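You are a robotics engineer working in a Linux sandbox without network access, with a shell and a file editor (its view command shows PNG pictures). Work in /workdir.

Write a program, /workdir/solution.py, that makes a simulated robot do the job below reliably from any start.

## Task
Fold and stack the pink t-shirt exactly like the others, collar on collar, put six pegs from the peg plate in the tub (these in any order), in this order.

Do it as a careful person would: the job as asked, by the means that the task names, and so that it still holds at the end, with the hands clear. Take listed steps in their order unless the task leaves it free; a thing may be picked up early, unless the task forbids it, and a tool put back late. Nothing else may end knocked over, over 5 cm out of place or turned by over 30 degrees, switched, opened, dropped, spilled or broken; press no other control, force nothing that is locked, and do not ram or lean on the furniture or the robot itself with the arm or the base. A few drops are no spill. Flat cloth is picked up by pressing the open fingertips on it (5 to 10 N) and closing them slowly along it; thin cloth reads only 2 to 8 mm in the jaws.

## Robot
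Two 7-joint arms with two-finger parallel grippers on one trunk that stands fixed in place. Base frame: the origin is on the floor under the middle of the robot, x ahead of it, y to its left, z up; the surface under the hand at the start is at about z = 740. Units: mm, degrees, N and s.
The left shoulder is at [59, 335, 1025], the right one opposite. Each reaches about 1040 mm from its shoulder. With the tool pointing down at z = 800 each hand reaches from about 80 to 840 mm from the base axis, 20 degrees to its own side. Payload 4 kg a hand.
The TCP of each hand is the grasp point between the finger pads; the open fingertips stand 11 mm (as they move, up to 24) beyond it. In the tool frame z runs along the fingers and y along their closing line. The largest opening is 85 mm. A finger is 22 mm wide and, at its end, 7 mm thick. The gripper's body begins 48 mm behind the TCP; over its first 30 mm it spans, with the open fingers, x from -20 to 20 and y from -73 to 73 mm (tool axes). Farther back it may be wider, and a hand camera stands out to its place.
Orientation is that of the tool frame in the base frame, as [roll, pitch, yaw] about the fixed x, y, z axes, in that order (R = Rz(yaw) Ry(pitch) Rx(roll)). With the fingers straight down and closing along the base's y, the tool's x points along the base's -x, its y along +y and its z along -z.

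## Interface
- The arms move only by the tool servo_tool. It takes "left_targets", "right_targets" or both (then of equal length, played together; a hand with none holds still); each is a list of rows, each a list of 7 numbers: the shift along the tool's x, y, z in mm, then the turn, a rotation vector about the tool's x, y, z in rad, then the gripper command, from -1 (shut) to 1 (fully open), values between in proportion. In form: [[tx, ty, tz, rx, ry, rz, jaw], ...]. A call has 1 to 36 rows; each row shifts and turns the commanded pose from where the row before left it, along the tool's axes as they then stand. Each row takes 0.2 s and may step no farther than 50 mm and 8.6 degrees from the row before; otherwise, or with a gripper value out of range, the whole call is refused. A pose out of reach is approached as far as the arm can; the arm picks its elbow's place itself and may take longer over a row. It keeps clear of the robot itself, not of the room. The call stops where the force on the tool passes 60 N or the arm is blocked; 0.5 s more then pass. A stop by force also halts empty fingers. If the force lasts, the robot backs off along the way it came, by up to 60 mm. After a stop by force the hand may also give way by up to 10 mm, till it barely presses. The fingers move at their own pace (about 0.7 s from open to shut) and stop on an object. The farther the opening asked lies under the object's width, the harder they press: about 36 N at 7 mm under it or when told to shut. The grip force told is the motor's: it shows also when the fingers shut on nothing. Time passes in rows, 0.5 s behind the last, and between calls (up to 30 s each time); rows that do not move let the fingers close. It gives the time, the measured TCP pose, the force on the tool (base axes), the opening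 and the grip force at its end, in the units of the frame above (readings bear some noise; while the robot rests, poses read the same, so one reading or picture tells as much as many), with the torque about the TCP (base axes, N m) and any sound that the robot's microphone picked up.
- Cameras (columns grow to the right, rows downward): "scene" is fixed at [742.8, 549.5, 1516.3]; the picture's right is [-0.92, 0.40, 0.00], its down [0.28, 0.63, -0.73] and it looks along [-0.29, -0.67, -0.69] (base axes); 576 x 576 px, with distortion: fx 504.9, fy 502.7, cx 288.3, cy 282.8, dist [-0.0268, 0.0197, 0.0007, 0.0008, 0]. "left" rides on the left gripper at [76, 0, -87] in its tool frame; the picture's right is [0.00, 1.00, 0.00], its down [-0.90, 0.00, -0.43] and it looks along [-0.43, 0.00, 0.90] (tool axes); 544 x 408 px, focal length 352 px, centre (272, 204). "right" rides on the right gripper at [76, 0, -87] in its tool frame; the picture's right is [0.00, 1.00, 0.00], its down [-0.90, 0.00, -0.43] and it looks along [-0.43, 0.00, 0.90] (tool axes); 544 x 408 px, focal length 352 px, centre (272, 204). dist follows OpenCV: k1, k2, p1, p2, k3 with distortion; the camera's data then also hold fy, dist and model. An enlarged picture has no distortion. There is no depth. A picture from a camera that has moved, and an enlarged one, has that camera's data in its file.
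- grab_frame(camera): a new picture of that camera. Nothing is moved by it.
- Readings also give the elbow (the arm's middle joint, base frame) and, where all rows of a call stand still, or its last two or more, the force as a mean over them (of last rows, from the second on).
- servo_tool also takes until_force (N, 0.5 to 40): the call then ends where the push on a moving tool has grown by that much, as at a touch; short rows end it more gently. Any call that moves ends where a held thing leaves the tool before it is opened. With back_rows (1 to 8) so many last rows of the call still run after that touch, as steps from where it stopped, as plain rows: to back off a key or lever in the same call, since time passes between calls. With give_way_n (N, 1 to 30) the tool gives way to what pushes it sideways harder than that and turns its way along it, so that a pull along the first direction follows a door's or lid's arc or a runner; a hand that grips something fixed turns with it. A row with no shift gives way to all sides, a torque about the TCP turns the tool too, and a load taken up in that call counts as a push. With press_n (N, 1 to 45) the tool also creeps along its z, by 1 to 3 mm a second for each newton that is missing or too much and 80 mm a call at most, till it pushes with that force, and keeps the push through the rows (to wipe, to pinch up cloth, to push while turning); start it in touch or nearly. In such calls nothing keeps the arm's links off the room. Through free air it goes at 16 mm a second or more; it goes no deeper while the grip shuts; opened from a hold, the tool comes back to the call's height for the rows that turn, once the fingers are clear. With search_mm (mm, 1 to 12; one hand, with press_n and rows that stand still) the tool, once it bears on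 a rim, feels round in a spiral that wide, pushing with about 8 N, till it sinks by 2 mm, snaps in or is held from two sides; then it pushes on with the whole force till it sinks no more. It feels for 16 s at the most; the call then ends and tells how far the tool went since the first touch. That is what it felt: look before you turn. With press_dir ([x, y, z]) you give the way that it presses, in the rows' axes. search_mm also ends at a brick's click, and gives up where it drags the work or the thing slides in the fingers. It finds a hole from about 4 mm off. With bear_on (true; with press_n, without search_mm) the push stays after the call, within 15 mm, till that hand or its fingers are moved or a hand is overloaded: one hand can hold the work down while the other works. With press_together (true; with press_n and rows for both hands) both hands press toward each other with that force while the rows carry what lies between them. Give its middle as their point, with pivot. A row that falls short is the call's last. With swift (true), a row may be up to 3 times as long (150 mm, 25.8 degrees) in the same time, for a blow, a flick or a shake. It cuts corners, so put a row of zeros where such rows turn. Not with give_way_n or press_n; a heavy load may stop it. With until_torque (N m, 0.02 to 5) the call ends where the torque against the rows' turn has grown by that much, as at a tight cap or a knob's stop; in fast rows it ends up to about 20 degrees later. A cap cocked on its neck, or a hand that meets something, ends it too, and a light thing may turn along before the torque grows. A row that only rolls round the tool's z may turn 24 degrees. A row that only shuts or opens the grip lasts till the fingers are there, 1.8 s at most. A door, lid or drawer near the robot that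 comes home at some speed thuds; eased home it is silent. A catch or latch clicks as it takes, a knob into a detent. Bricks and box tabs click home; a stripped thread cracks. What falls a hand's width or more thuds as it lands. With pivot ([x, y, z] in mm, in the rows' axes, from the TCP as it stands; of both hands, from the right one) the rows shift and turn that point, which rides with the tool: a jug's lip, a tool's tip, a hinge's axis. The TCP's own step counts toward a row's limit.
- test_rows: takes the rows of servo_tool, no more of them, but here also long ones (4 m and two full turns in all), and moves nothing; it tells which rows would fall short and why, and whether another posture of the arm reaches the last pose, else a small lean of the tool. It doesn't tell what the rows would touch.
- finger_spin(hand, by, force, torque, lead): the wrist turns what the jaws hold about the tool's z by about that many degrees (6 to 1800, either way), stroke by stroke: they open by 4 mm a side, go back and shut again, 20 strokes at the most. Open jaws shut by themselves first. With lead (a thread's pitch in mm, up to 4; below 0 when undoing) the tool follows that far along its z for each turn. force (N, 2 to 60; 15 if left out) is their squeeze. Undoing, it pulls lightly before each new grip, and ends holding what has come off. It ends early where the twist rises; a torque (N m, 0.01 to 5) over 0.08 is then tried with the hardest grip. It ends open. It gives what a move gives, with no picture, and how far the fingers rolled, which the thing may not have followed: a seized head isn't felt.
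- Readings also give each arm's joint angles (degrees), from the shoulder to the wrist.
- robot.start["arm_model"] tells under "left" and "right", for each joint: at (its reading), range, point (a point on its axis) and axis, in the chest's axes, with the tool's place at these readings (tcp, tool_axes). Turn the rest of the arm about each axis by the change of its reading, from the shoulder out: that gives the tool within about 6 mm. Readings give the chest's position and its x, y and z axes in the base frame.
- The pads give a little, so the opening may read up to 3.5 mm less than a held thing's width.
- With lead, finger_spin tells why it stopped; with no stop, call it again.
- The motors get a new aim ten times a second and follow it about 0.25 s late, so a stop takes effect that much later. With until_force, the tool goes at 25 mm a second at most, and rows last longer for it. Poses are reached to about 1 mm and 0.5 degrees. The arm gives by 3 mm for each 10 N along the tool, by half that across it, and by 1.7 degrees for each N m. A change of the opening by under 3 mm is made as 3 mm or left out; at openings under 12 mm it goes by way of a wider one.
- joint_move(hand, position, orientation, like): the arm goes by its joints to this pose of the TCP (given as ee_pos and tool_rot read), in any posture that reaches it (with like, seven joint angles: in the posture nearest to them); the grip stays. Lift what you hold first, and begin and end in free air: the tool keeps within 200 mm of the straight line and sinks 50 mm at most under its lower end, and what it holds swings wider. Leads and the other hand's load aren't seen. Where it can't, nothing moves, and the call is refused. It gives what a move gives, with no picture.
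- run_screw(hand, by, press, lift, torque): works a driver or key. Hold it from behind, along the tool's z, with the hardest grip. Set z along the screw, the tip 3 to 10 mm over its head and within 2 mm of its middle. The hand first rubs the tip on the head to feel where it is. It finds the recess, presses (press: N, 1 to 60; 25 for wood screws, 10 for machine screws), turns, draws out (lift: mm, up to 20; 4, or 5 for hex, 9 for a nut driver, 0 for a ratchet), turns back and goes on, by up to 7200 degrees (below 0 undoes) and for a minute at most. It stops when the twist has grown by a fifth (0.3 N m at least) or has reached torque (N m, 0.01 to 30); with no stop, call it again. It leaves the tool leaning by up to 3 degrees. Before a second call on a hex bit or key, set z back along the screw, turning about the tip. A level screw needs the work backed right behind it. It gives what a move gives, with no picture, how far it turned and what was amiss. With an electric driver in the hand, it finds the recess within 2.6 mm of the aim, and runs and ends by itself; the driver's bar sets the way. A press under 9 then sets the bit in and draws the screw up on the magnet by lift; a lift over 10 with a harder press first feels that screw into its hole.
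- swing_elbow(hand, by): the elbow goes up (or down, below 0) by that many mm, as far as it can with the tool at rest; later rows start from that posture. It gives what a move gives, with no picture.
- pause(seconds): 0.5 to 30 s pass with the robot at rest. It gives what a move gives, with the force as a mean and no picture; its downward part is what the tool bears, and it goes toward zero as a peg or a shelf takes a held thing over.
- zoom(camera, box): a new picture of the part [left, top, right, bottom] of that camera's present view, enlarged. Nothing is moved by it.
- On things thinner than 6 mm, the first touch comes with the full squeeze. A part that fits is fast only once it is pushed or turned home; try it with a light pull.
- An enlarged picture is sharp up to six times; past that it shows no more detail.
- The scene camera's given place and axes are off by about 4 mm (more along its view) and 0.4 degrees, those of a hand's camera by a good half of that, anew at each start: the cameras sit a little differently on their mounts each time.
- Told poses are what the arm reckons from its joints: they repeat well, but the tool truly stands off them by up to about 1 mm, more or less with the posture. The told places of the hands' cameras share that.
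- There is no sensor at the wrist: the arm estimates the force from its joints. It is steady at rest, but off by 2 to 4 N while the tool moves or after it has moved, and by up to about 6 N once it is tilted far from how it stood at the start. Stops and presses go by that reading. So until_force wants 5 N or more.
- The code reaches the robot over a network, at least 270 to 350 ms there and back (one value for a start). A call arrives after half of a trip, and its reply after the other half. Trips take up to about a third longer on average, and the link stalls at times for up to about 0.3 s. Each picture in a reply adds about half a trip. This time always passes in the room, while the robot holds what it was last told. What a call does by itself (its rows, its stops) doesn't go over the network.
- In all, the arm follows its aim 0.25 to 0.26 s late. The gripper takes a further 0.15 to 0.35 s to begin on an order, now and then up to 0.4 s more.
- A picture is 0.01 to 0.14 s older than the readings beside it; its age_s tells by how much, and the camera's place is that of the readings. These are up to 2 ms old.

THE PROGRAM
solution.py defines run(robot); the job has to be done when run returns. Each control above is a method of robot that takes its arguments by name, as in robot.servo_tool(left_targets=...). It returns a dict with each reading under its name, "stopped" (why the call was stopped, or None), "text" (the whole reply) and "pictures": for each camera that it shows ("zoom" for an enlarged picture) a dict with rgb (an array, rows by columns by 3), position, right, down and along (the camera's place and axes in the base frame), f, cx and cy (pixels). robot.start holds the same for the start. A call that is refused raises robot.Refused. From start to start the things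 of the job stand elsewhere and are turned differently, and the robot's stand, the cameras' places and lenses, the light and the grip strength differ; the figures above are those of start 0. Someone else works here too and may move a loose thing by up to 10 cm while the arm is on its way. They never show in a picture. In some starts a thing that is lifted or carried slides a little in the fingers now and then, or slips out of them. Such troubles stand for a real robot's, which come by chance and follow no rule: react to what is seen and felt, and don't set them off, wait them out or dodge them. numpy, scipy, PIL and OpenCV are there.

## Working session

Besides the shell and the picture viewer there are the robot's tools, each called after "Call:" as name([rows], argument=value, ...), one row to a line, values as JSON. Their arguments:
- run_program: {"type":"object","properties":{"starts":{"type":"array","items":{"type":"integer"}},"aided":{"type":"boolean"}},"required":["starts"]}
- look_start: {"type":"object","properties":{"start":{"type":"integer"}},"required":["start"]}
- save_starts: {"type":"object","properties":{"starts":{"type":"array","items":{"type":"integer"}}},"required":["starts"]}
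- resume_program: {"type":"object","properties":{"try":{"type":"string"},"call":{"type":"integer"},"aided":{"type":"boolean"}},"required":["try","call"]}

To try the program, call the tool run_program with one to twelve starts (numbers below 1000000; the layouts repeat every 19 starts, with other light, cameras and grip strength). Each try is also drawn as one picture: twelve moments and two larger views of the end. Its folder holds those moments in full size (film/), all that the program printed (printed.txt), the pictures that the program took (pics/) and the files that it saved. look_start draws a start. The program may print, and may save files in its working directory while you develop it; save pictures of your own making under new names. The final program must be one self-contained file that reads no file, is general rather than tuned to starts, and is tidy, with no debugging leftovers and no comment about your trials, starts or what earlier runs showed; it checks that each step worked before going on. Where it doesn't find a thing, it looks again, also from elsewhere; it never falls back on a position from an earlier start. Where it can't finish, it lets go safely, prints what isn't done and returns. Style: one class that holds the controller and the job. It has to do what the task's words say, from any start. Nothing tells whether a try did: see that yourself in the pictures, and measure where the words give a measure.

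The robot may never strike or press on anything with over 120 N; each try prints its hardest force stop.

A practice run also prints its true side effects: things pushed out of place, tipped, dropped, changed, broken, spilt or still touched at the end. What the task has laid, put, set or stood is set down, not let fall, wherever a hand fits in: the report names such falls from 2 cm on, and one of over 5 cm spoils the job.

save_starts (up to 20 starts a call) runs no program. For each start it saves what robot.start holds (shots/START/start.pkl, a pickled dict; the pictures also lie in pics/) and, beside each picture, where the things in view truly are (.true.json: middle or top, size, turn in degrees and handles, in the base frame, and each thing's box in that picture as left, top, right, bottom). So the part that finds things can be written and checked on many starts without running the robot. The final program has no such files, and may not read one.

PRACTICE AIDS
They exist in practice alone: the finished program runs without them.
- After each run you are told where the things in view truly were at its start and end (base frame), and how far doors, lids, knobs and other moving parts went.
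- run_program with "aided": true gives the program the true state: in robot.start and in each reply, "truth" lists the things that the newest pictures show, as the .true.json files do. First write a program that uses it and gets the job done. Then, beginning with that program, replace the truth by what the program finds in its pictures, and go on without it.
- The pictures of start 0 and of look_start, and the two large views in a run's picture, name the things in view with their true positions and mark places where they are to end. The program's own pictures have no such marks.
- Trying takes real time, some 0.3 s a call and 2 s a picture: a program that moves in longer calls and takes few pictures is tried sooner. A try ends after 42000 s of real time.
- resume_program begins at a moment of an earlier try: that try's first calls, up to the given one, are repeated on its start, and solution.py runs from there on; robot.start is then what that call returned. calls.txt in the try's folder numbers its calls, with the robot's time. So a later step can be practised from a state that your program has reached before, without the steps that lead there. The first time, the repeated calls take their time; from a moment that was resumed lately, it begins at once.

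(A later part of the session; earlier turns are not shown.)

Call:
run_program(starts=[361,362,364,366,367,368,370,372,373,375,378,379])

```text
start 361: the program ran to its end; ended at 544 s after 213 calls; force stops 0; side effects: none; picture: runs/035_start361/film.png
truly, at the start (base frame, mm): pink t-shirt middle [868.0, -22.0, 772.0], its own corners (two of the hem, then the upper outer ends) [[947.0, -19.0, 741.0], [875.0, -26.0, 741.0], [820.0, 77.0, 741.0], [922.0, -100.0, 741.0]], the middle of its top edge [784.0, 2.0, 745.0], 20% lying open; peg middle [449.0, 68.0, 752.0], turned -159.0 degrees; tub top [640.0, 22.0, 744.0], turned -6.0 degrees; peg middle [443.0, 107.0, 752.0], turned 18.0 degrees; peg middle [497.0, -36.0, 752.0], turned 21.0 degrees; peg middle [476.0, -3.0, 752.0], turned -161.0 degrees; peg middle [470.0, 36.0, 752.0], turned 25.0 degrees; peg middle [422.0, 139.0, 752.0], turned -156.0 degrees; grooved post middle [600.0, 315.0, 829.0], turned -90.0 degrees; grooved post middle [600.0, 365.0, 829.0], turned -90.0 degrees; corner knob middle [520.0, 310.0, 752.0], turned -90.0 degrees; grooved post middle [600.0, 415.0, 829.0], turned -90.0 degrees; top frame middle [400.0, 320.0, 745.0], turned -90.0 degrees; corner knob middle [520.0, 365.0, 752.0], turned -90.0 degrees; corner knob middle [520.0, 420.0, 752.0], turned -90.0 degrees; peg plate middle [460.0, 52.0, 745.0], turned -159.0 degrees
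truly, at the end (base frame, mm): pink t-shirt middle [481.0, -744.0, 800.0], its own corners (two of the hem, then the upper outer ends) [[522.0, -696.0, 790.0], [546.0, -773.0, 801.0], [535.0, -714.0, 805.0], [534.0, -768.0, 803.0]], the middle of its top edge [600.0, -692.0, 769.0], 29% lying open; peg middle [637.0, 16.0, 752.0], turned -66.0 degrees; tub top [645.0, 23.0, 744.0], turned -9.0 degrees; peg middle [653.0, 26.0, 752.0], turned 113.0 degrees; peg middle [649.0, 16.0, 768.0], turned 9.0 degrees; peg middle [644.0, 39.0, 768.0], turned -168.0 degrees; peg middle [635.0, 19.0, 784.0], turned -60.0 degrees; peg middle [658.0, 30.0, 784.0], turned 114.0 degrees; peg plate middle [463.0, 46.0, 745.0], turned -160.0 degrees

start 362: the program ran to its end; ended at 552 s after 210 calls; force stops 0; side effects: none; picture: runs/035_start362/film.png
truly, at the start (base frame, mm): pink t-shirt middle [765.0, -65.0, 772.0], its own corners (two of the hem, then the upper outer ends) [[844.0, -64.0, 741.0], [771.0, -69.0, 741.0], [719.0, 36.0, 741.0], [817.0, -144.0, 741.0]], the middle of its top edge [682.0, -39.0, 745.0], 21% lying open; peg middle [393.0, -45.0, 752.0], turned -165.0 degrees; tub top [590.0, -16.0, 744.0], turned -11.0 degrees; peg middle [389.0, -6.0, 752.0], turned 18.0 degrees; peg middle [412.0, -79.0, 752.0], turned 21.0 degrees; peg middle [365.0, 66.0, 752.0], turned 16.0 degrees; peg middle [345.0, 100.0, 752.0], turned -162.0 degrees; peg middle [369.0, 27.0, 752.0], turned -158.0 degrees; grooved post middle [550.0, 315.0, 829.0], turned -90.0 degrees; grooved post middle [550.0, 365.0, 829.0], turned -90.0 degrees; grooved post middle [550.0, 415.0, 829.0], turned -90.0 degrees; corner knob middle [470.0, 310.0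, 752.0], turned -90.0 degrees; corner knob middle [470.0, 365.0, 752.0], turned -90.0 degrees; top frame middle [350.0, 320.0, 745.0], turned -90.0 degrees; corner knob middle [470.0, 420.0, 752.0], turned -90.0 degrees; tub middle [590.0, -16.0, 778.0], turned -11.0 degrees
truly, at the end (base frame, mm): pink t-shirt middle [415.0, -697.0, 804.0], its own corners (two of the hem, then the upper outer ends) [[483.0, -652.0, 799.0], [464.0, -740.0, 799.0], [460.0, -651.0, 812.0], [467.0, -754.0, 795.0]], the middle of its top edge [540.0, -724.0, 787.0], 27% lying open; peg middle [596.0, -31.0, 752.0], turned -3.0 degrees; tub top [593.0, -23.0, 744.0], turned -11.0 degrees; peg middle [592.0, -12.0, 753.0], turned -177.0 degrees; peg middle [610.0, -31.0, 768.0], turned 68.0 degrees; peg middle [595.0, -20.0, 769.0], turned -112.0 degrees; peg middle [597.0, -38.0, 785.0], turned -4.0 degrees; peg middle [595.0, -15.0, 785.0], turned 177.0 degrees; grooved post middle [550.0, 415.0, 829.0], turned -90.0 degrees; grooved post middle [550.0, 365.0, 829.0], turned -90.0 degrees; grooved post middle [550.0, 315.0, 829.0], turned -90.0 degrees; corner knob middle [470.0, 420.0, 752.0], turned -90.0 degrees; peg plate middle [379.0, 10.0, 745.0], turned 18.0 degrees; corner knob middle [470.0, 365.0, 752.0], turned -90.0 degrees; corner knob middle [470.0, 310.0, 752.0], turned -90.0 degrees

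start 364: the program ran to its end; ended at 495 s after 203 calls; force stops 0; side effects: none; picture: runs/035_start364/film.png
truly, at the start (base frame, mm): pink t-shirt middle [829.0, 50.0, 772.0], its own corners (two of the hem, then the upper outer ends) [[908.0, 52.0, 741.0], [835.0, 46.0, 741.0], [782.0, 150.0, 741.0], [881.0, -29.0, 741.0]], the middle of its top edge [746.0, 75.0, 745.0], 20% lying open; peg middle [448.0, -13.0, 752.0], turned 7.0 degrees; tub top [640.0, 90.0, 744.0], turned 3.0 degrees; peg middle [452.0, -88.0, 752.0], turned 3.0 degrees; peg middle [434.0, 101.0, 752.0], turned -174.0 degrees; peg middle [438.0, 25.0, 752.0], turned -177.0 degrees; peg middle [442.0, -51.0, 752.0], turned -179.0 degrees; peg middle [444.0, 63.0, 752.0], turned 0.0 degrees; grooved post middle [600.0, 365.0, 829.0], turned -90.0 degrees; tub middle [640.0, 90.0, 778.0], turned 3.0 degrees; grooved post middle [600.0, 415.0, 829.0], turned -90.0 degrees; corner knob middle [520.0, 360.0, 752.0], turned -90.0 degrees; peg plate middle [443.0, 6.0, 745.0], turned -177.0 degrees; top frame middle [400.0, 370.0, 745.0], turned -90.0 degrees; corner knob middle [520.0, 415.0, 752.0], turned -90.0 degrees; grooved post middle [600.0, 465.0, 829.0], turned -90.0 degrees
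truly, at the end (base frame, mm): pink t-shirt middle [468.0, -644.0, 801.0], its own corners (two of the hem, then the upper outer ends) [[557.0, -594.0, 791.0], [524.0, -712.0, 801.0], [519.0, -626.0, 805.0], [491.0, -704.0, 808.0]], the middle of its top edge [593.0, -651.0, 787.0], 28% lying open; peg middle [630.0, 85.0, 752.0], turned -55.0 degrees; tub top [639.0, 92.0, 744.0], turned 1.0 degrees; peg middle [651.0, 101.0, 753.0], turned 126.0 degrees; peg middle [642.0, 78.0, 768.0], turned 5.0 degrees; peg middle [633.0, 94.0, 769.0], turned -175.0 degrees; peg middle [629.0, 84.0, 785.0], turned -54.0 degrees; peg middle [648.0, 97.0, 786.0], turned 121.0 degrees; folded blue t-shirt middle [489.0, -653.0, 775.0], turned -100.0 degrees; peg plate middle [443.0, 6.0, 745.0], turned -177.0 degrees; folded yellow t-shirt middle [499.0, -655.0, 754.0], turned -103.0 degrees; clothes tray middle [495.0, -649.0, 746.0], turned -101.0 degrees

start 366: the program ran to its end; ended at 486 s after 202 calls; force stops 0; side effects: none; picture: runs/035_start366/film.png
truly, at the start (base frame, mm): pink t-shirt middle [833.0, 338.0, 772.0], its own corners (two of the hem, then the upper outer ends) [[913.0, 337.0, 741.0], [840.0, 334.0, 741.0], [791.0, 440.0, 741.0], [883.0, 258.0, 741.0]], the middle of its top edge [751.0, 367.0, 745.0], 20% lying open; peg middle [414.0, 311.0, 752.0], turned -168.0 degrees; tub top [643.0, 406.0, 744.0], turned -13.0 degrees; peg middle [378.0, 459.0, 752.0], turned -163.0 degrees; peg middle [413.0, 350.0, 752.0], turned 18.0 degrees; peg middle [395.0, 424.0, 752.0], turned 11.0 degrees; peg middle [431.0, 276.0, 752.0], turned 14.0 degrees; peg middle [396.0, 385.0, 752.0], turned -166.0 degrees; peg plate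 middle [405.0, 367.0, 745.0], turned -166.0 degrees; top frame middle [400.0, 670.0, 745.0], turned -90.0 degrees; corner knob middle [520.0, 660.0, 752.0], turned -90.0 degrees; grooved post middle [600.0, 665.0, 829.0], turned -90.0 degrees; corner knob middle [520.0, 715.0, 752.0], turned -90.0 degrees; grooved post middle [600.0, 715.0, 829.0], turned -90.0 degrees; tub middle [643.0, 406.0, 778.0], turned -13.0 degrees; corner knob middle [520.0, 770.0, 752.0], turned -90.0 degrees
truly, at the end (base frame, mm): pink t-shirt middle [483.0, -386.0, 800.0], its own corners (two of the hem, then the upper outer ends) [[571.0, -367.0, 792.0], [540.0, -434.0, 792.0], [545.0, -395.0, 809.0], [521.0, -450.0, 799.0]], the middle of its top edge [594.0, -439.0, 787.0], 29% lying open; tub top [642.0, 404.0, 744.0], turned -13.0 degrees; peg middle [651.0, 396.0, 768.0], turned 44.0 degrees; peg middle [634.0, 413.0, 768.0], turned -135.0 degrees; peg middle [638.0, 394.0, 784.0], turned -27.0 degrees; peg middle [646.0, 414.0, 784.0], turned 147.0 degrees; peg plate middle [405.0, 367.0, 745.0], turned -166.0 degrees; folded yellow t-shirt middle [504.0, -387.0, 754.0], turned -115.0 degrees; clothes tray middle [501.0, -390.0, 746.0], turned -114.0 degrees

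start 367: the program ran to its end; ended at 605 s after 248 calls; force stops 0; side effects: none; picture: runs/035_start367/film.png
truly, at the start (base frame, mm): pink t-shirt middle [934.0, -155.0, 772.0], its own corners (two of the hem, then the upper outer ends) [[1012.0, -140.0, 741.0], [941.0, -158.0, 741.0], [872.0, -64.0, 741.0], [999.0, -224.0, 741.0]], the middle of its top edge [848.0, -144.0, 745.0], 21% lying open; peg middle [468.0, -137.0, 752.0], turned -1.0 degrees; peg middle [461.0, -213.0, 752.0], turned -5.0 degrees; peg middle [456.0, -174.0, 752.0], turned 173.0 degrees; peg middle [475.0, -61.0, 752.0], turned -8.0 degrees; peg middle [470.0, -23.0, 752.0], turned 178.0 degrees; peg middle [463.0, -98.0, 752.0], turned 175.0 degrees; top frame middle [500.0, 170.0, 745.0], turned -90.0 degrees; peg plate middle [465.0, -118.0, 745.0], turned 175.0 degrees; corner knob middle [620.0, 160.0, 752.0], turned -90.0 degrees; grooved post middle [700.0, 165.0, 829.0], turned -90.0 degrees; tub middle [741.0, -193.0, 778.0], turned -13.0 degrees; corner knob middle [620.0, 215.0, 752.0], turned -90.0 degrees; grooved post middle [700.0, 215.0, 829.0], turned -90.0 degrees
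truly, at the end (base frame, mm): pink t-shirt middle [564.0, -798.0, 800.0], its own corners (two of the hem, then the upper outer ends) [[649.0, -768.0, 787.0], [596.0, -863.0, 792.0], [605.0, -767.0, 795.0], [618.0, -851.0, 787.0]], the middle of its top edge [688.0, -853.0, 787.0], 29% lying open; peg middle [738.0, -207.0, 769.0], turned -143.0 degrees; peg middle [740.0, -220.0, 784.0], turned -25.0 degrees; peg middle [745.0, -196.0, 785.0], turned 156.0 degrees; peg plate middle [465.0, -118.0, 745.0], turned 175.0 degrees; grooved post middle [700.0, 265.0, 829.0], turned -90.0 degrees

start 368: the program ran to its end; ended at 508 s after 202 calls; force stops 0; side effects: none; picture: runs/035_start368/film.png
truly, at the start (base frame, mm): pink t-shirt middle [768.0, 307.0, 772.0], its own corners (two of the hem, then the upper outer ends) [[847.0, 314.0, 741.0], [775.0, 303.0, 741.0], [715.0, 403.0, 741.0], [826.0, 232.0, 741.0]], the middle of its top edge [684.0, 326.0, 745.0], 21% lying open; peg middle [321.0, 401.0, 752.0], turned -174.0 degrees; tub top [601.0, 249.0, 744.0], turned -1.0 degrees; peg middle [349.0, 213.0, 752.0], turned 9.0 degrees; peg middle [333.0, 364.0, 752.0], turned 4.0 degrees; peg middle [341.0, 289.0, 752.0], turned 6.0 degrees; peg middle [329.0, 325.0, 752.0], turned -170.0 degrees; peg middle [337.0, 250.0, 752.0], turned -177.0 degrees; top frame middle [350.0, 620.0, 745.0], turned -90.0 degrees; peg plate middle [335.0, 307.0, 745.0], turned 6.0 degrees; grooved post middle [550.0, 615.0, 829.0], turned -90.0 degrees; corner knob middle [470.0, 610.0, 752.0], turned -90.0 degrees; tub middle [601.0, 249.0, 778.0], turned -1.0 degrees; corner knob middle [470.0, 665.0, 752.0], turned -90.0 degrees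; grooved post middle [550.0, 715.0, 829.0], turned -90.0 degrees; corner knob middle [470.0, 720.0, 752.0], turned -90.0 degrees
truly, at the end (base frame, mm): pink t-shirt middle [390.0, -386.0, 800.0], its own corners (two of the hem, then the upper outer ends) [[464.0, -368.0, 788.0], [449.0, -424.0, 793.0], [454.0, -377.0, 805.0], [419.0, -439.0, 804.0]], the middle of its top edge [516.0, -399.0, 787.0], 30% lying open; peg middle [604.0, 244.0, 768.0], turned 29.0 degrees; peg middle [597.0, 265.0, 768.0], turned -151.0 degrees; peg middle [597.0, 242.0, 784.0], turned -41.0 degrees; peg middle [610.0, 263.0, 784.0], turned 131.0 degrees; folded blue t-shirt middle [401.0, -388.0, 775.0], turned -101.0 degrees; peg plate middle [336.0, 300.0, 745.0], turned 6.0 degrees; folded yellow t-shirt middle [410.0, -390.0, 754.0], turned -104.0 degrees; clothes tray middle [406.0, -385.0, 746.0], turned -102.0 degrees

start 370: the program ran to its end; ended at 532 s after 208 calls; force stops 0; side effects: none; picture: runs/035_start370/film.png
truly, at the start (base frame, mm): pink t-shirt middle [794.0, 75.0, 772.0], its own corners (two of the hem, then the upper outer ends) [[873.0, 68.0, 741.0], [800.0, 71.0, 741.0], [759.0, 180.0, 741.0], [837.0, -9.0, 741.0]], the middle of its top edge [714.0, 110.0, 745.0], 21% lying open; peg middle [371.0, 106.0, 752.0], turned -12.0 degrees; tub top [591.0, 47.0, 744.0], turned 4.0 degrees; peg middle [345.0, -6.0, 752.0], turned 169.0 degrees; peg middle [347.0, -45.0, 752.0], turned -9.0 degrees; peg middle [359.0, 30.0, 752.0], turned -5.0 degrees; peg middle [369.0, 144.0, 752.0], turned 174.0 degrees; peg middle [357.0, 69.0, 752.0], turned 171.0 degrees; grooved post middle [550.0, 415.0, 829.0], turned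 -90.0 degrees; grooved post middle [550.0, 465.0, 829.0], turned -90.0 degrees; grooved post middle [550.0, 515.0, 829.0], turned -90.0 degrees; corner knob middle [470.0, 410.0, 752.0], turned -90.0 degrees; corner knob middle [470.0, 465.0, 752.0], turned -90.0 degrees; corner knob middle [470.0, 520.0, 752.0], turned -90.0 degrees; top frame middle [350.0, 420.0, 745.0], turned -90.0 degrees; tub middle [591.0, 47.0, 778.0], turned 4.0 degrees
truly, at the end (base frame, mm): pink t-shirt middle [366.0, -660.0, 802.0], its own corners (two of the hem, then the upper outer ends) [[427.0, -600.0, 801.0], [422.0, -727.0, 794.0], [406.0, -619.0, 809.0], [440.0, -683.0, 788.0]], the middle of its top edge [497.0, -667.0, 783.0], 29% lying open; peg middle [587.0, 37.0, 752.0], turned -61.0 degrees; tub top [592.0, 44.0, 744.0], turned 5.0 degrees; peg middle [603.0, 51.0, 753.0], turned 128.0 degrees; peg middle [593.0, 28.0, 768.0], turned 2.0 degrees; peg middle [590.0, 46.0, 769.0], turned -178.0 degrees; peg middle [577.0, 31.0, 785.0], turned -56.0 degrees; peg middle [600.0, 45.0, 786.0], turned 112.0 degrees; peg plate middle [358.0, 50.0, 745.0], turned 171.0 degrees; folded blue t-shirt middle [377.0, -660.0, 775.0], turned -89.0 degrees

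start 372: the program ran to its end; ended at 569 s after 246 calls; force stops 0; side effects: none; picture: runs/035_start372/film.png
truly, at the start (base frame, mm): pink t-shirt middle [843.0, -287.0, 772.0], its own corners (two of the hem, then the upper outer ends) [[919.0, -264.0, 741.0], [851.0, -289.0, 741.0], [772.0, -202.0, 741.0], [914.0, -349.0, 741.0]], the middle of its top edge [756.0, -284.0, 745.0], 20% lying open; peg middle [405.0, -319.0, 752.0], turned 13.0 degrees; peg middle [391.0, -244.0, 752.0], turned 10.0 degrees; peg middle [362.0, -134.0, 752.0], turned -170.0 degrees; peg middle [376.0, -208.0, 752.0], turned -166.0 degrees; peg middle [390.0, -283.0, 752.0], turned -173.0 degrees; peg middle [377.0, -169.0, 752.0], turned 8.0 degrees; top frame middle [400.0, 70.0, 745.0], turned -90.0 degrees; grooved post middle [600.0, 65.0, 829.0], turned -90.0 degrees; corner knob middle [520.0, 60.0, 752.0], turned -90.0 degrees; grooved post middle [600.0, 115.0, 829.0], turned -90.0 degrees; corner knob middle [520.0, 115.0, 752.0], turned -90.0 degrees; grooved post middle [600.0, 165.0, 829.0], turned -90.0 degrees; peg plate middle [383.0, -226.0, 745.0], turned 10.0 degrees; corner knob middle [520.0, 170.0, 752.0], turned -90.0 degrees; tub middle [635.0, -279.0, 778.0], turned -5.0 degrees
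truly, at the end (base frame, mm): pink t-shirt middle [452.0, -903.0, 803.0], its own corners (two of the hem, then the upper outer ends) [[489.0, -825.0, 803.0], [513.0, -912.0, 792.0], [480.0, -846.0, 810.0], [518.0, -913.0, 791.0]], the middle of its top edge [563.0, -853.0, 787.0], 28% lying open; peg middle [631.0, -299.0, 752.0], turned -30.0 degrees; tub top [632.0, -289.0, 744.0], turned -5.0 degrees; peg middle [638.0, -276.0, 753.0], turned 159.0 degrees; peg middle [642.0, -303.0, 768.0], turned 35.0 degrees; peg middle [628.0, -292.0, 769.0], turned -145.0 degrees; peg middle [622.0, -306.0, 784.0], turned -30.0 degrees; peg middle [637.0, -284.0, 786.0], turned 146.0 degrees; grooved post middle [600.0, 165.0, 829.0], turned -90.0 degrees; grooved post middle [600.0, 115.0, 829.0], turned -90.0 degrees; peg plate middle [383.0, -226.0, 745.0], turned 10.0 degrees; corner knob middle [520.0, 170.0, 752.0], turned -90.0 degrees; grooved post middle [600.0, 65.0, 829.0], turned -90.0 degrees; corner knob middle [520.0, 115.0, 752.0], turned -90.0 degrees

start 373: the program ran to its end; ended at 520 s after 204 calls; force stops 0; side effects: none; picture: runs/035_start373/film.png
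truly, at the start (base frame, mm): pink t-shirt middle [801.0, 7.0, 772.0], its own corners (two of the hem, then the upper outer ends) [[880.0, 4.0, 741.0], [807.0, 3.0, 741.0], [762.0, 111.0, 741.0], [848.0, -75.0, 741.0]], the middle of its top edge [720.0, 39.0, 745.0], 21% lying open; peg middle [438.0, -24.0, 752.0], turned -169.0 degrees; tub top [593.0, -9.0, 744.0], turned 0.0 degrees; peg middle [421.0, 89.0, 752.0], turned 10.0 degrees; peg middle [404.0, 125.0, 752.0], turned -164.0 degrees; peg middle [438.0, 15.0, 752.0], turned 17.0 degrees; peg middle [455.0, -59.0, 752.0], turned 13.0 degrees; peg middle [421.0, 51.0, 752.0], turned -167.0 degrees; grooved post middle [550.0, 315.0, 829.0], turned -90.0 degrees; peg plate middle [430.0, 33.0, 745.0], turned -167.0 degrees; grooved post middle [550.0, 365.0, 829.0], turned -90.0 degrees; tub middle [593.0, -9.0, 778.0], turned 0.0 degrees; corner knob middle [470.0, 310.0, 752.0], turned -90.0 degrees; top frame middle [350.0, 320.0, 745.0], turned -90.0 degrees; grooved post middle [550.0, 415.0, 829.0], turned -90.0 degrees; corner knob middle [470.0, 365.0, 752.0], turned -90.0 degrees
truly, at the end (base frame, mm): pink t-shirt middle [431.0, -644.0, 802.0], its own corners (two of the hem, then the upper outer ends) [[501.0, -633.0, 797.0], [454.0, -706.0, 804.0], [491.0, -623.0, 807.0], [459.0, -687.0, 788.0]], the middle of its top edge [550.0, -695.0, 788.0], 29% lying open; peg middle [598.0, -21.0, 752.0], turned -2.0 degrees; tub top [596.0, -13.0, 744.0], turned -2.0 degrees; peg middle [594.0, 3.0, 753.0], turned 180.0 degrees; peg middle [611.0, -28.0, 768.0], turned 56.0 degrees; peg middle [594.0, -22.0, 768.0], turned -121.0 degrees; peg middle [600.0, -30.0, 785.0], turned 1.0 degrees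; peg middle [594.0, 1.0, 783.0], turned 178.0 degrees; grooved post middle [550.0, 415.0, 829.0], turned -90.0 degrees; grooved post middle [550.0, 365.0, 829.0], turned -90.0 degrees; grooved post middle [550.0, 315.0, 829.0], turned -90.0 degrees; peg plate middle [430.0, 33.0, 745.0], turned -167.0 degrees; corner knob middle [470.0, 420.0, 752.0], turned -90.0 degrees; corner knob middle [470.0, 365.0, 752.0], turned -90.0 degrees

start 375: the program ran to its end; ended at 532 s after 206 calls; force stops 0; side effects: none; picture: runs/035_start375/film.png
truly, at the start (base frame, mm): pink t-shirt middle [864.0, 110.0, 772.0], its own corners (two of the hem, then the upper outer ends) [[943.0, 112.0, 741.0], [870.0, 106.0, 741.0], [818.0, 211.0, 741.0], [916.0, 31.0, 741.0]], the middle of its top edge [781.0, 136.0, 745.0], 20% lying open; peg middle [496.0, 196.0, 752.0], turned 135.0 degrees; tub top [646.0, 45.0, 744.0], turned -8.0 degrees; peg middle [443.0, 142.0, 752.0], turned 139.0 degrees; peg middle [389.0, 88.0, 752.0], turned 132.0 degrees; peg middle [368.0, 56.0, 752.0], turned -42.0 degrees; peg middle [421.0, 109.0, 752.0], turned -45.0 degrees; peg middle [475.0, 163.0, 752.0], turned -47.0 degrees; grooved post middle [600.0, 415.0, 829.0], turned -90.0 degrees; grooved post middle [600.0, 465.0, 829.0], turned -90.0 degrees; grooved post middle [600.0, 515.0, 829.0], turned -90.0 degrees; corner knob middle [520.0, 410.0, 752.0], turned -90.0 degrees; corner knob middle [520.0, 465.0, 752.0], turned -90.0 degrees; corner knob middle [520.0, 520.0, 752.0], turned -90.0 degrees; top frame middle [400.0, 420.0, 745.0], turned -90.0 degrees; tub middle [646.0, 45.0, 778.0], turned -8.0 degrees
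truly, at the end (base frame, mm): pink t-shirt middle [448.0, -627.0, 802.0], its own corners (two of the hem, then the upper outer ends) [[526.0, -596.0, 792.0], [483.0, -688.0, 797.0], [497.0, -602.0, 808.0], [481.0, -679.0, 797.0]], the middle of its top edge [577.0, -661.0, 775.0], 30% lying open; peg middle [641.0, 34.0, 752.0], turned -61.0 degrees; tub top [646.0, 39.0, 744.0], turned -10.0 degrees; peg middle [660.0, 47.0, 753.0], turned 121.0 degrees; peg middle [647.0, 26.0, 768.0], turned 5.0 degrees; peg middle [638.0, 41.0, 769.0], turned -175.0 degrees; peg middle [634.0, 28.0, 784.0], turned -59.0 degrees; peg middle [654.0, 42.0, 786.0], turned 117.0 degrees; peg plate middle [432.0, 126.0, 745.0], turned -45.0 degrees

start 378: the program ran to its end; ended at 634 s after 248 calls; force stops 0; side effects: none; picture: runs/035_start378/film.png
truly, at the start (base frame, mm): pink t-shirt middle [892.0, 7.0, 772.0], its own corners (two of the hem, then the upper outer ends) [[967.0, 33.0, 741.0], [899.0, 5.0, 741.0], [816.0, 87.0, 741.0], [966.0, -52.0, 741.0]], the middle of its top edge [805.0, 5.0, 745.0], 21% lying open; peg middle [496.0, -32.0, 752.0], turned 130.0 degrees; tub top [703.0, 63.0, 744.0], turned -1.0 degrees; peg middle [470.0, -61.0, 752.0], turned -54.0 degrees; peg middle [408.0, -105.0, 752.0], turned -51.0 degrees; peg middle [558.0, 12.0, 752.0], turned 126.0 degrees; peg middle [531.0, -16.0, 752.0], turned -56.0 degrees; peg middle [434.0, -77.0, 752.0], turned 123.0 degrees; peg plate middle [483.0, -47.0, 745.0], turned -54.0 degrees; grooved post middle [650.0, 315.0, 829.0], turned -90.0 degrees; top frame middle [450.0, 320.0, 745.0], turned -90.0 degrees; corner knob middle [570.0, 310.0, 752.0],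 turned -90.0 degrees; grooved post middle [650.0, 365.0, 829.0], turned -90.0 degrees; tub middle [703.0, 63.0, 778.0], turned -1.0 degrees; corner knob middle [570.0, 365.0, 752.0], turned -90.0 degrees; grooved post middle [650.0, 415.0, 829.0], turned -90.0 degrees
truly, at the end (base frame, mm): pink t-shirt middle [545.0, -712.0, 800.0], its own corners (two of the hem, then the upper outer ends) [[565.0, -662.0, 792.0], [598.0, -717.0, 794.0], [589.0, -653.0, 790.0], [614.0, -727.0, 787.0]], the middle of its top edge [662.0, -660.0, 769.0], 29% lying open; peg middle [697.0, 51.0, 752.0], turned -59.0 degrees; tub top [701.0, 58.0, 744.0], turned -3.0 degrees; peg middle [715.0, 65.0, 753.0], turned 120.0 degrees; peg middle [705.0, 42.0, 768.0], turned 8.0 degrees; peg middle [700.0, 59.0, 769.0], turned -173.0 degrees; peg middle [690.0, 43.0, 784.0], turned -46.0 degrees; peg middle [710.0, 60.0, 786.0], turned 117.0 degrees; peg plate middle [483.0, -47.0, 745.0], turned -54.0 degrees; folded blue t-shirt middle [546.0, -714.0, 775.0], turned -65.0 degrees; folded yellow t-shirt middle [553.0, -708.0, 754.0], turned -67.0 degrees

start 379: the program ran to its end; ended at 537 s after 204 calls; force stops 0; side effects: none; picture: runs/035_start379/film.png
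truly, at the start (base frame, mm): pink t-shirt middle [844.0, 43.0, 772.0], its own corners (two of the hem, then the upper outer ends) [[921.0, 62.0, 741.0], [851.0, 40.0, 741.0], [777.0, 130.0, 741.0], [912.0, -23.0, 741.0]], the middle of its top edge [757.0, 49.0, 745.0], 21% lying open; peg middle [385.0, -14.0, 752.0], turned 129.0 degrees; peg middle [476.0, 54.0, 752.0], turned -52.0 degrees; peg middle [419.0, 4.0, 752.0], turned -45.0 degrees; peg middle [361.0, -45.0, 752.0], turned -49.0 degrees; peg middle [500.0, 85.0, 752.0], turned 134.0 degrees; peg middle [442.0, 35.0, 752.0], turned 131.0 degrees; grooved post middle [600.0, 365.0, 829.0], turned -90.0 degrees; grooved post middle [600.0, 415.0, 829.0], turned -90.0 degrees; corner knob middle [520.0, 360.0, 752.0], turned -90.0 degrees; peg plate middle [430.0, 20.0, 745.0], turned 131.0 degrees; top frame middle [400.0, 370.0, 745.0], turned -90.0 degrees; corner knob middle [520.0, 415.0, 752.0], turned -90.0 degrees; tub middle [643.0, -17.0, 778.0], turned 8.0 degrees; grooved post middle [600.0, 465.0, 829.0], turned -90.0 degrees; corner knob middle [520.0, 470.0, 752.0], turned -90.0 degrees
truly, at the end (base frame, mm): pink t-shirt middle [440.0, -651.0, 800.0], its own corners (two of the hem, then the upper outer ends) [[503.0, -613.0, 787.0], [471.0, -700.0, 800.0], [491.0, -606.0, 801.0], [495.0, -687.0, 786.0]], the middle of its top edge [570.0, -633.0, 769.0], 29% lying open; peg middle [641.0, -31.0, 752.0], turned 175.0 degrees; tub top [640.0, -25.0, 744.0], turned 8.0 degrees; peg middle [645.0, -12.0, 753.0], turned -10.0 degrees; peg middle [651.0, -37.0, 769.0], turned 74.0 degrees; peg middle [625.0, -14.0, 768.0], turned 57.0 degrees; peg middle [636.0, -50.0, 782.0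], turned 161.0 degrees; peg middle [633.0, -20.0, 786.0], turned 172.0 degrees; grooved post middle [600.0, 465.0, 829.0], turned -90.0 degrees; grooved post middle [600.0, 415.0, 829.0], turned -90.0 degrees; grooved post middle [600.0, 365.0, 829.0], turned -90.0 degrees; corner knob middle [520.0, 470.0, 752.0], turned -90.0 degrees; peg plate middle [430.0, 20.0, 745.0], turned 131.0 degrees; corner knob middle [520.0, 415.0, 752.0], turned -90.0 degrees; top frame middle [400.0, 370.0, 745.0], turned -90.0 degrees; corner knob middle [520.0, 360.0, 752.0], turned -90.0 degrees
```

```bash
cd /workdir && for s in 361 362 364 366 367 368 370 372 373 375 378 379; do echo "== $s"; cat runs/035_start$s/printed.txt | tail -5; done; N=320 python3 tmp/fin2.py 035
```

```text
== 361
== 362
== 364
== 366
== 367
== 368
== 370
== 372
== 373
== 375
== 378
== 379
361 170_right beyond sides [-3. -4.] fold/collar [-1. 15.] size [182. 243.] turn 0 tray off [-2. -3. -1.] pile in tray [ 5. -6.] [ 4. -6.]
362 171_right beyond sides [ 3. -3.] fold/collar [12. -0.] size [189. 241.] turn 2 tray off [ 3. -1. -1.] pile in tray [ 4. -8.] [ 4. -6.]
364 161_right beyond sides [14.  2.] fold/collar [ 8. -0.] size [205. 237.] turn 5 tray off [ 5.  1. -0.] pile in tray [ 5. -7.] [ 4. -6.]
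366 161_right beyond sides [ 4. -2.] fold/collar [6. 4.] size [192. 239.] turn -2 tray off [ 2.  6. -0.] pile in tray [ 4. -9.] [ 5. -8.]
367 212_right beyond sides [ 1. -2.] fold/collar [11.  8.] size [188. 247.] turn 1 tray off [-5.  6. -2.] pile in tray [ 5. -7.] [ 2. -5.]
368 162_right beyond sides [4. 2.] fold/collar [ 1. 10.] size [195. 240.] turn 0 tray off [ 4.  3. -0.] pile in tray [ 5. -7.] [ 5. -6.]
370 168_right beyond sides [2. 2.] fold/collar [ 6. 17.] size [194. 252.] turn 1 tray off [-0.  2. -1.] pile in tray [ 4. -8.] [ 4. -7.]
372 209_right beyond sides [ 9. -6.] fold/collar [4. 3.] size [192. 236.] turn 3 tray off [-3.  2. -1.] pile in tray [ 4. -7.] [ 4. -6.]
373 165_right beyond sides [ 3. -5.] fold/collar [6. 9.] size [187. 244.] turn 1 tray off [ 2.  1. -0.] pile in tray [ 4. -6.] [ 2. -4.]
375 166_right beyond sides [ 3. -3.] fold/collar [-0. 11.] size [189. 240.] turn 1 tray off [ 0.  4. -1.] pile in tray [ 4. -5.] [ 3. -5.]
378 213_right beyond sides [2. 0.] fold/collar [-5. 18.] size [191. 242.] turn 0 tray off [-1. -5. -0.] pile in tray [ 5. -7.] [ 3. -7.]
379 161_right beyond sides [ 3. -3.] fold/collar [-6. 16.] size [189. 239.] turn -1 tray off [-2. -4. -0.] pile in tray [ 5. -4.] [ 3. -6.]
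```

```bash
cd /workdir && cat tmp/fin2.py; ls runs/035_start361 runs/035_start361/film
```

```text
# fin2.py RUN [starts]: judge runs of the final file from pics/
import sys,glob,os; sys.path.insert(0,'/workdir')
from mm import *
from vis import loadpic
import job as J
run=sys.argv[1]; cols=[]; N=int(os.environ.get('N',300))
for r in sorted(glob.glob(f'runs/{run}_start*'),key=lambda r:int(r.split('start')[1])):
    s=r.split('start')[1]
    if sys.argv[2:] and s not in sys.argv[2:]: continue
    piles=[]; stacks=[]; flat=[]
    for f in sorted(glob.glob(r+'/pics/*.json')):
        if 'scene' in f or '/000_' in f or 'true' in f: continue
        p=loadpic(f[:-5]); p={k:(np.array(v) if isinstance(v,list) else v) for k,v in p.items()}
        fr,whole=J.find_pile(p)
        if fr is not None and whole:
            t=J.find_tray(p,fr)
            if t is not None and p['position'][2]<1330: piles.append((fr,t,f)); stacks=[]
            continue
        ring=J.find_pink(p,J.PILE_TOP+18)
        if ring is not None and piles:
            c,w,l,a=J.box(ring)
            for turn in (piles[0][1][2],):
                t=J.find_tray(p,np.r_[c,turn])
                if t is not None and J.norm(t[:2]-c)<60 and abs(J.wrap(t[2]-turn))<40 and p['position'][2]<1400: stacks.append((p,t,ring,f)); break
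    if not stacks: print(s,'no stack'); continue
    fr,t0,_=piles[-1]; p,t,ring,f=stacks[-1]
    pile=np.r_[J.place(t,J.local(t0,fr[:2])),fr[2]+t[2]-t0[2]]
    o=J.local(pile,ring); b=np.array([-o.min(0),o.max(0)])-(J.PILE_WIDTH/2,J.PILE_LENGTH/2)
    home=piles[0][1]
    print(s,f[-14:-5],'beyond sides',b[:,0].round(),'fold/collar',b[:,1].round(),'size',np.ptp(o,axis=0).round(),'turn',round(J.wrap(J.box(ring)[3]-pile[2],90)),'tray off',np.r_[t[:2]-home[:2],J.wrap(t[2]-home[2])].round(),'pile in tray',J.local(piles[0][1],piles[0][0][:2]).round(),J.local(t0,fr[:2]).round())
    im=fortho(p,pile+[0,0,180],-160,160,-160,160,.5,804); cv2.rectangle(im,(131,91),(509,549),(0,255,0),1); im=cv2.resize(im,(N,N),interpolation=cv2.INTER_AREA)
    cv2.putText(im,s,(2,14),0,.5,(0,255,255),1); cols.append(im)
P=int(os.environ.get('PER',4))
while len(cols)%P and len(cols)>P: cols.append(cols[0]*0)
cv2.imwrite('tmp/v.png',np.vstack([np.hstack(cols[i:i+P]) for i in range(0,len(cols),P)]))
runs/035_start361:
calls.txt
film
film.png
pics
printed.txt
solution.py

runs/035_start361/film:
00_0s.png
01_31s.png
02_55s.png
03_85s.png
04_111s.png
05_148s.png
06_180s.png
07_230s.png
08_291s.png
09_371s.png
10_463s.png
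11_544s.png
```

View /workdir/tmp/v.png

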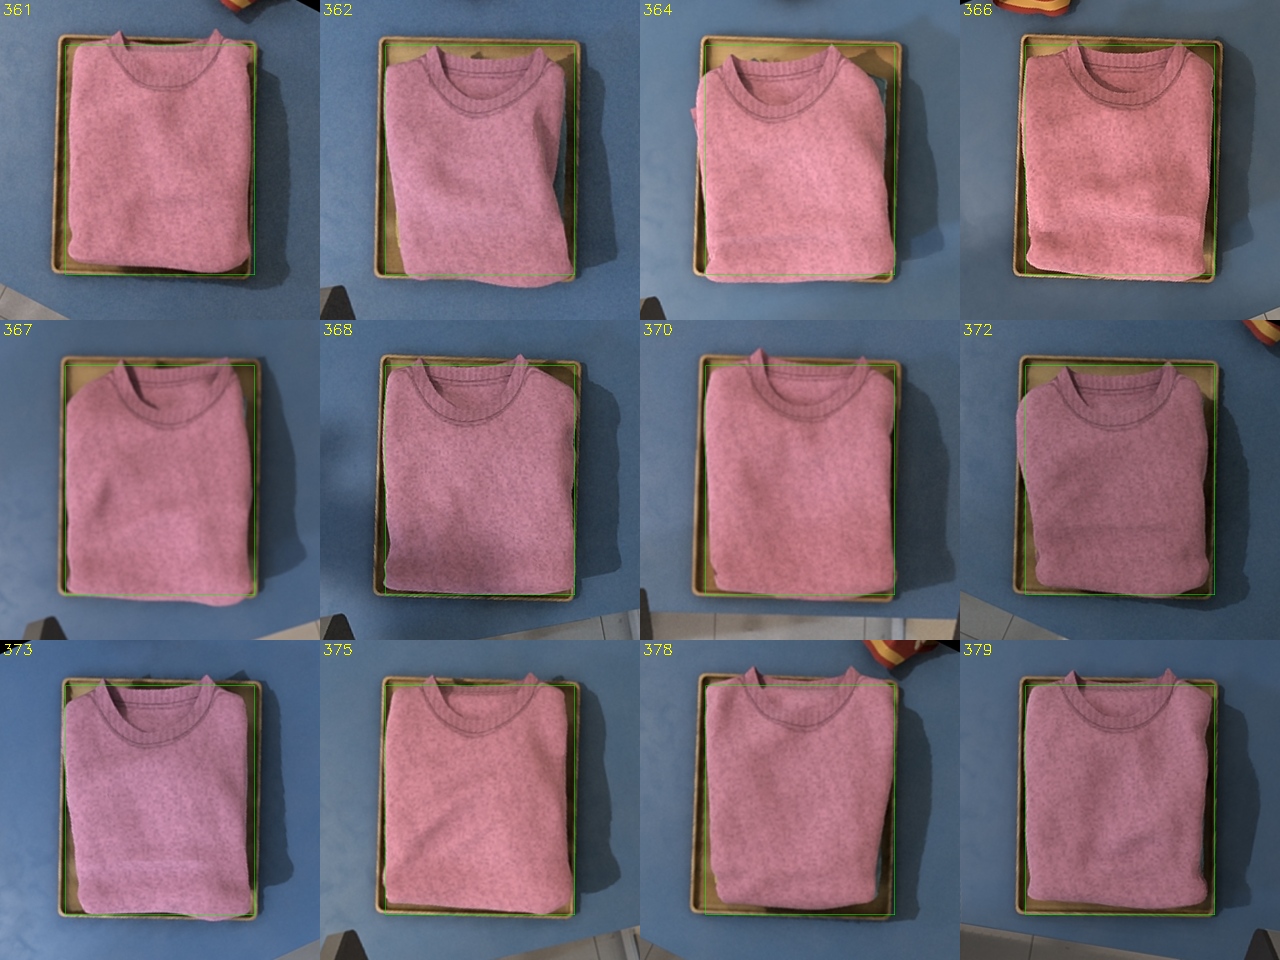

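```bash
cd /workdir && N=600 PER=2 python3 tmp/fin2.py 035 362 364 367 372 && cp tmp/v.png tmp/v_close.png; for s in 366 367 368; do ls runs/035_start$s/pics | grep png | tail -6; echo; done
```

```text
362 171_right beyond sides [ 3. -3.] fold/collar [12. -0.] size [189. 241.] turn 2 tray off [ 3. -1. -1.] pile in tray [ 4. -8.] [ 4. -6.]
364 161_right beyond sides [14.  2.] fold/collar [ 8. -0.] size [205. 237.] turn 5 tray off [ 5.  1. -0.] pile in tray [ 5. -7.] [ 4. -6.]
367 212_right beyond sides [ 1. -2.] fold/collar [11.  8.] size [188. 247.] turn 1 tray off [-5.  6. -2.] pile in tray [ 5. -7.] [ 2. -5.]
372 209_right beyond sides [ 9. -6.] fold/collar [4. 3.] size [192. 236.] turn 3 tray off [-3.  2. -1.] pile in tray [ 4. -7.] [ 4. -6.]
212_left.png
217_left.png
224_left.png
229_left.png
235_left.png
242_left.png

263_right.png
268_right.png
274_right.png
280_right.png
286_right.png
292_right.png

214_left.png
220_left.png
226_left.png
231_left.png
238_left.png
244_left.png
```

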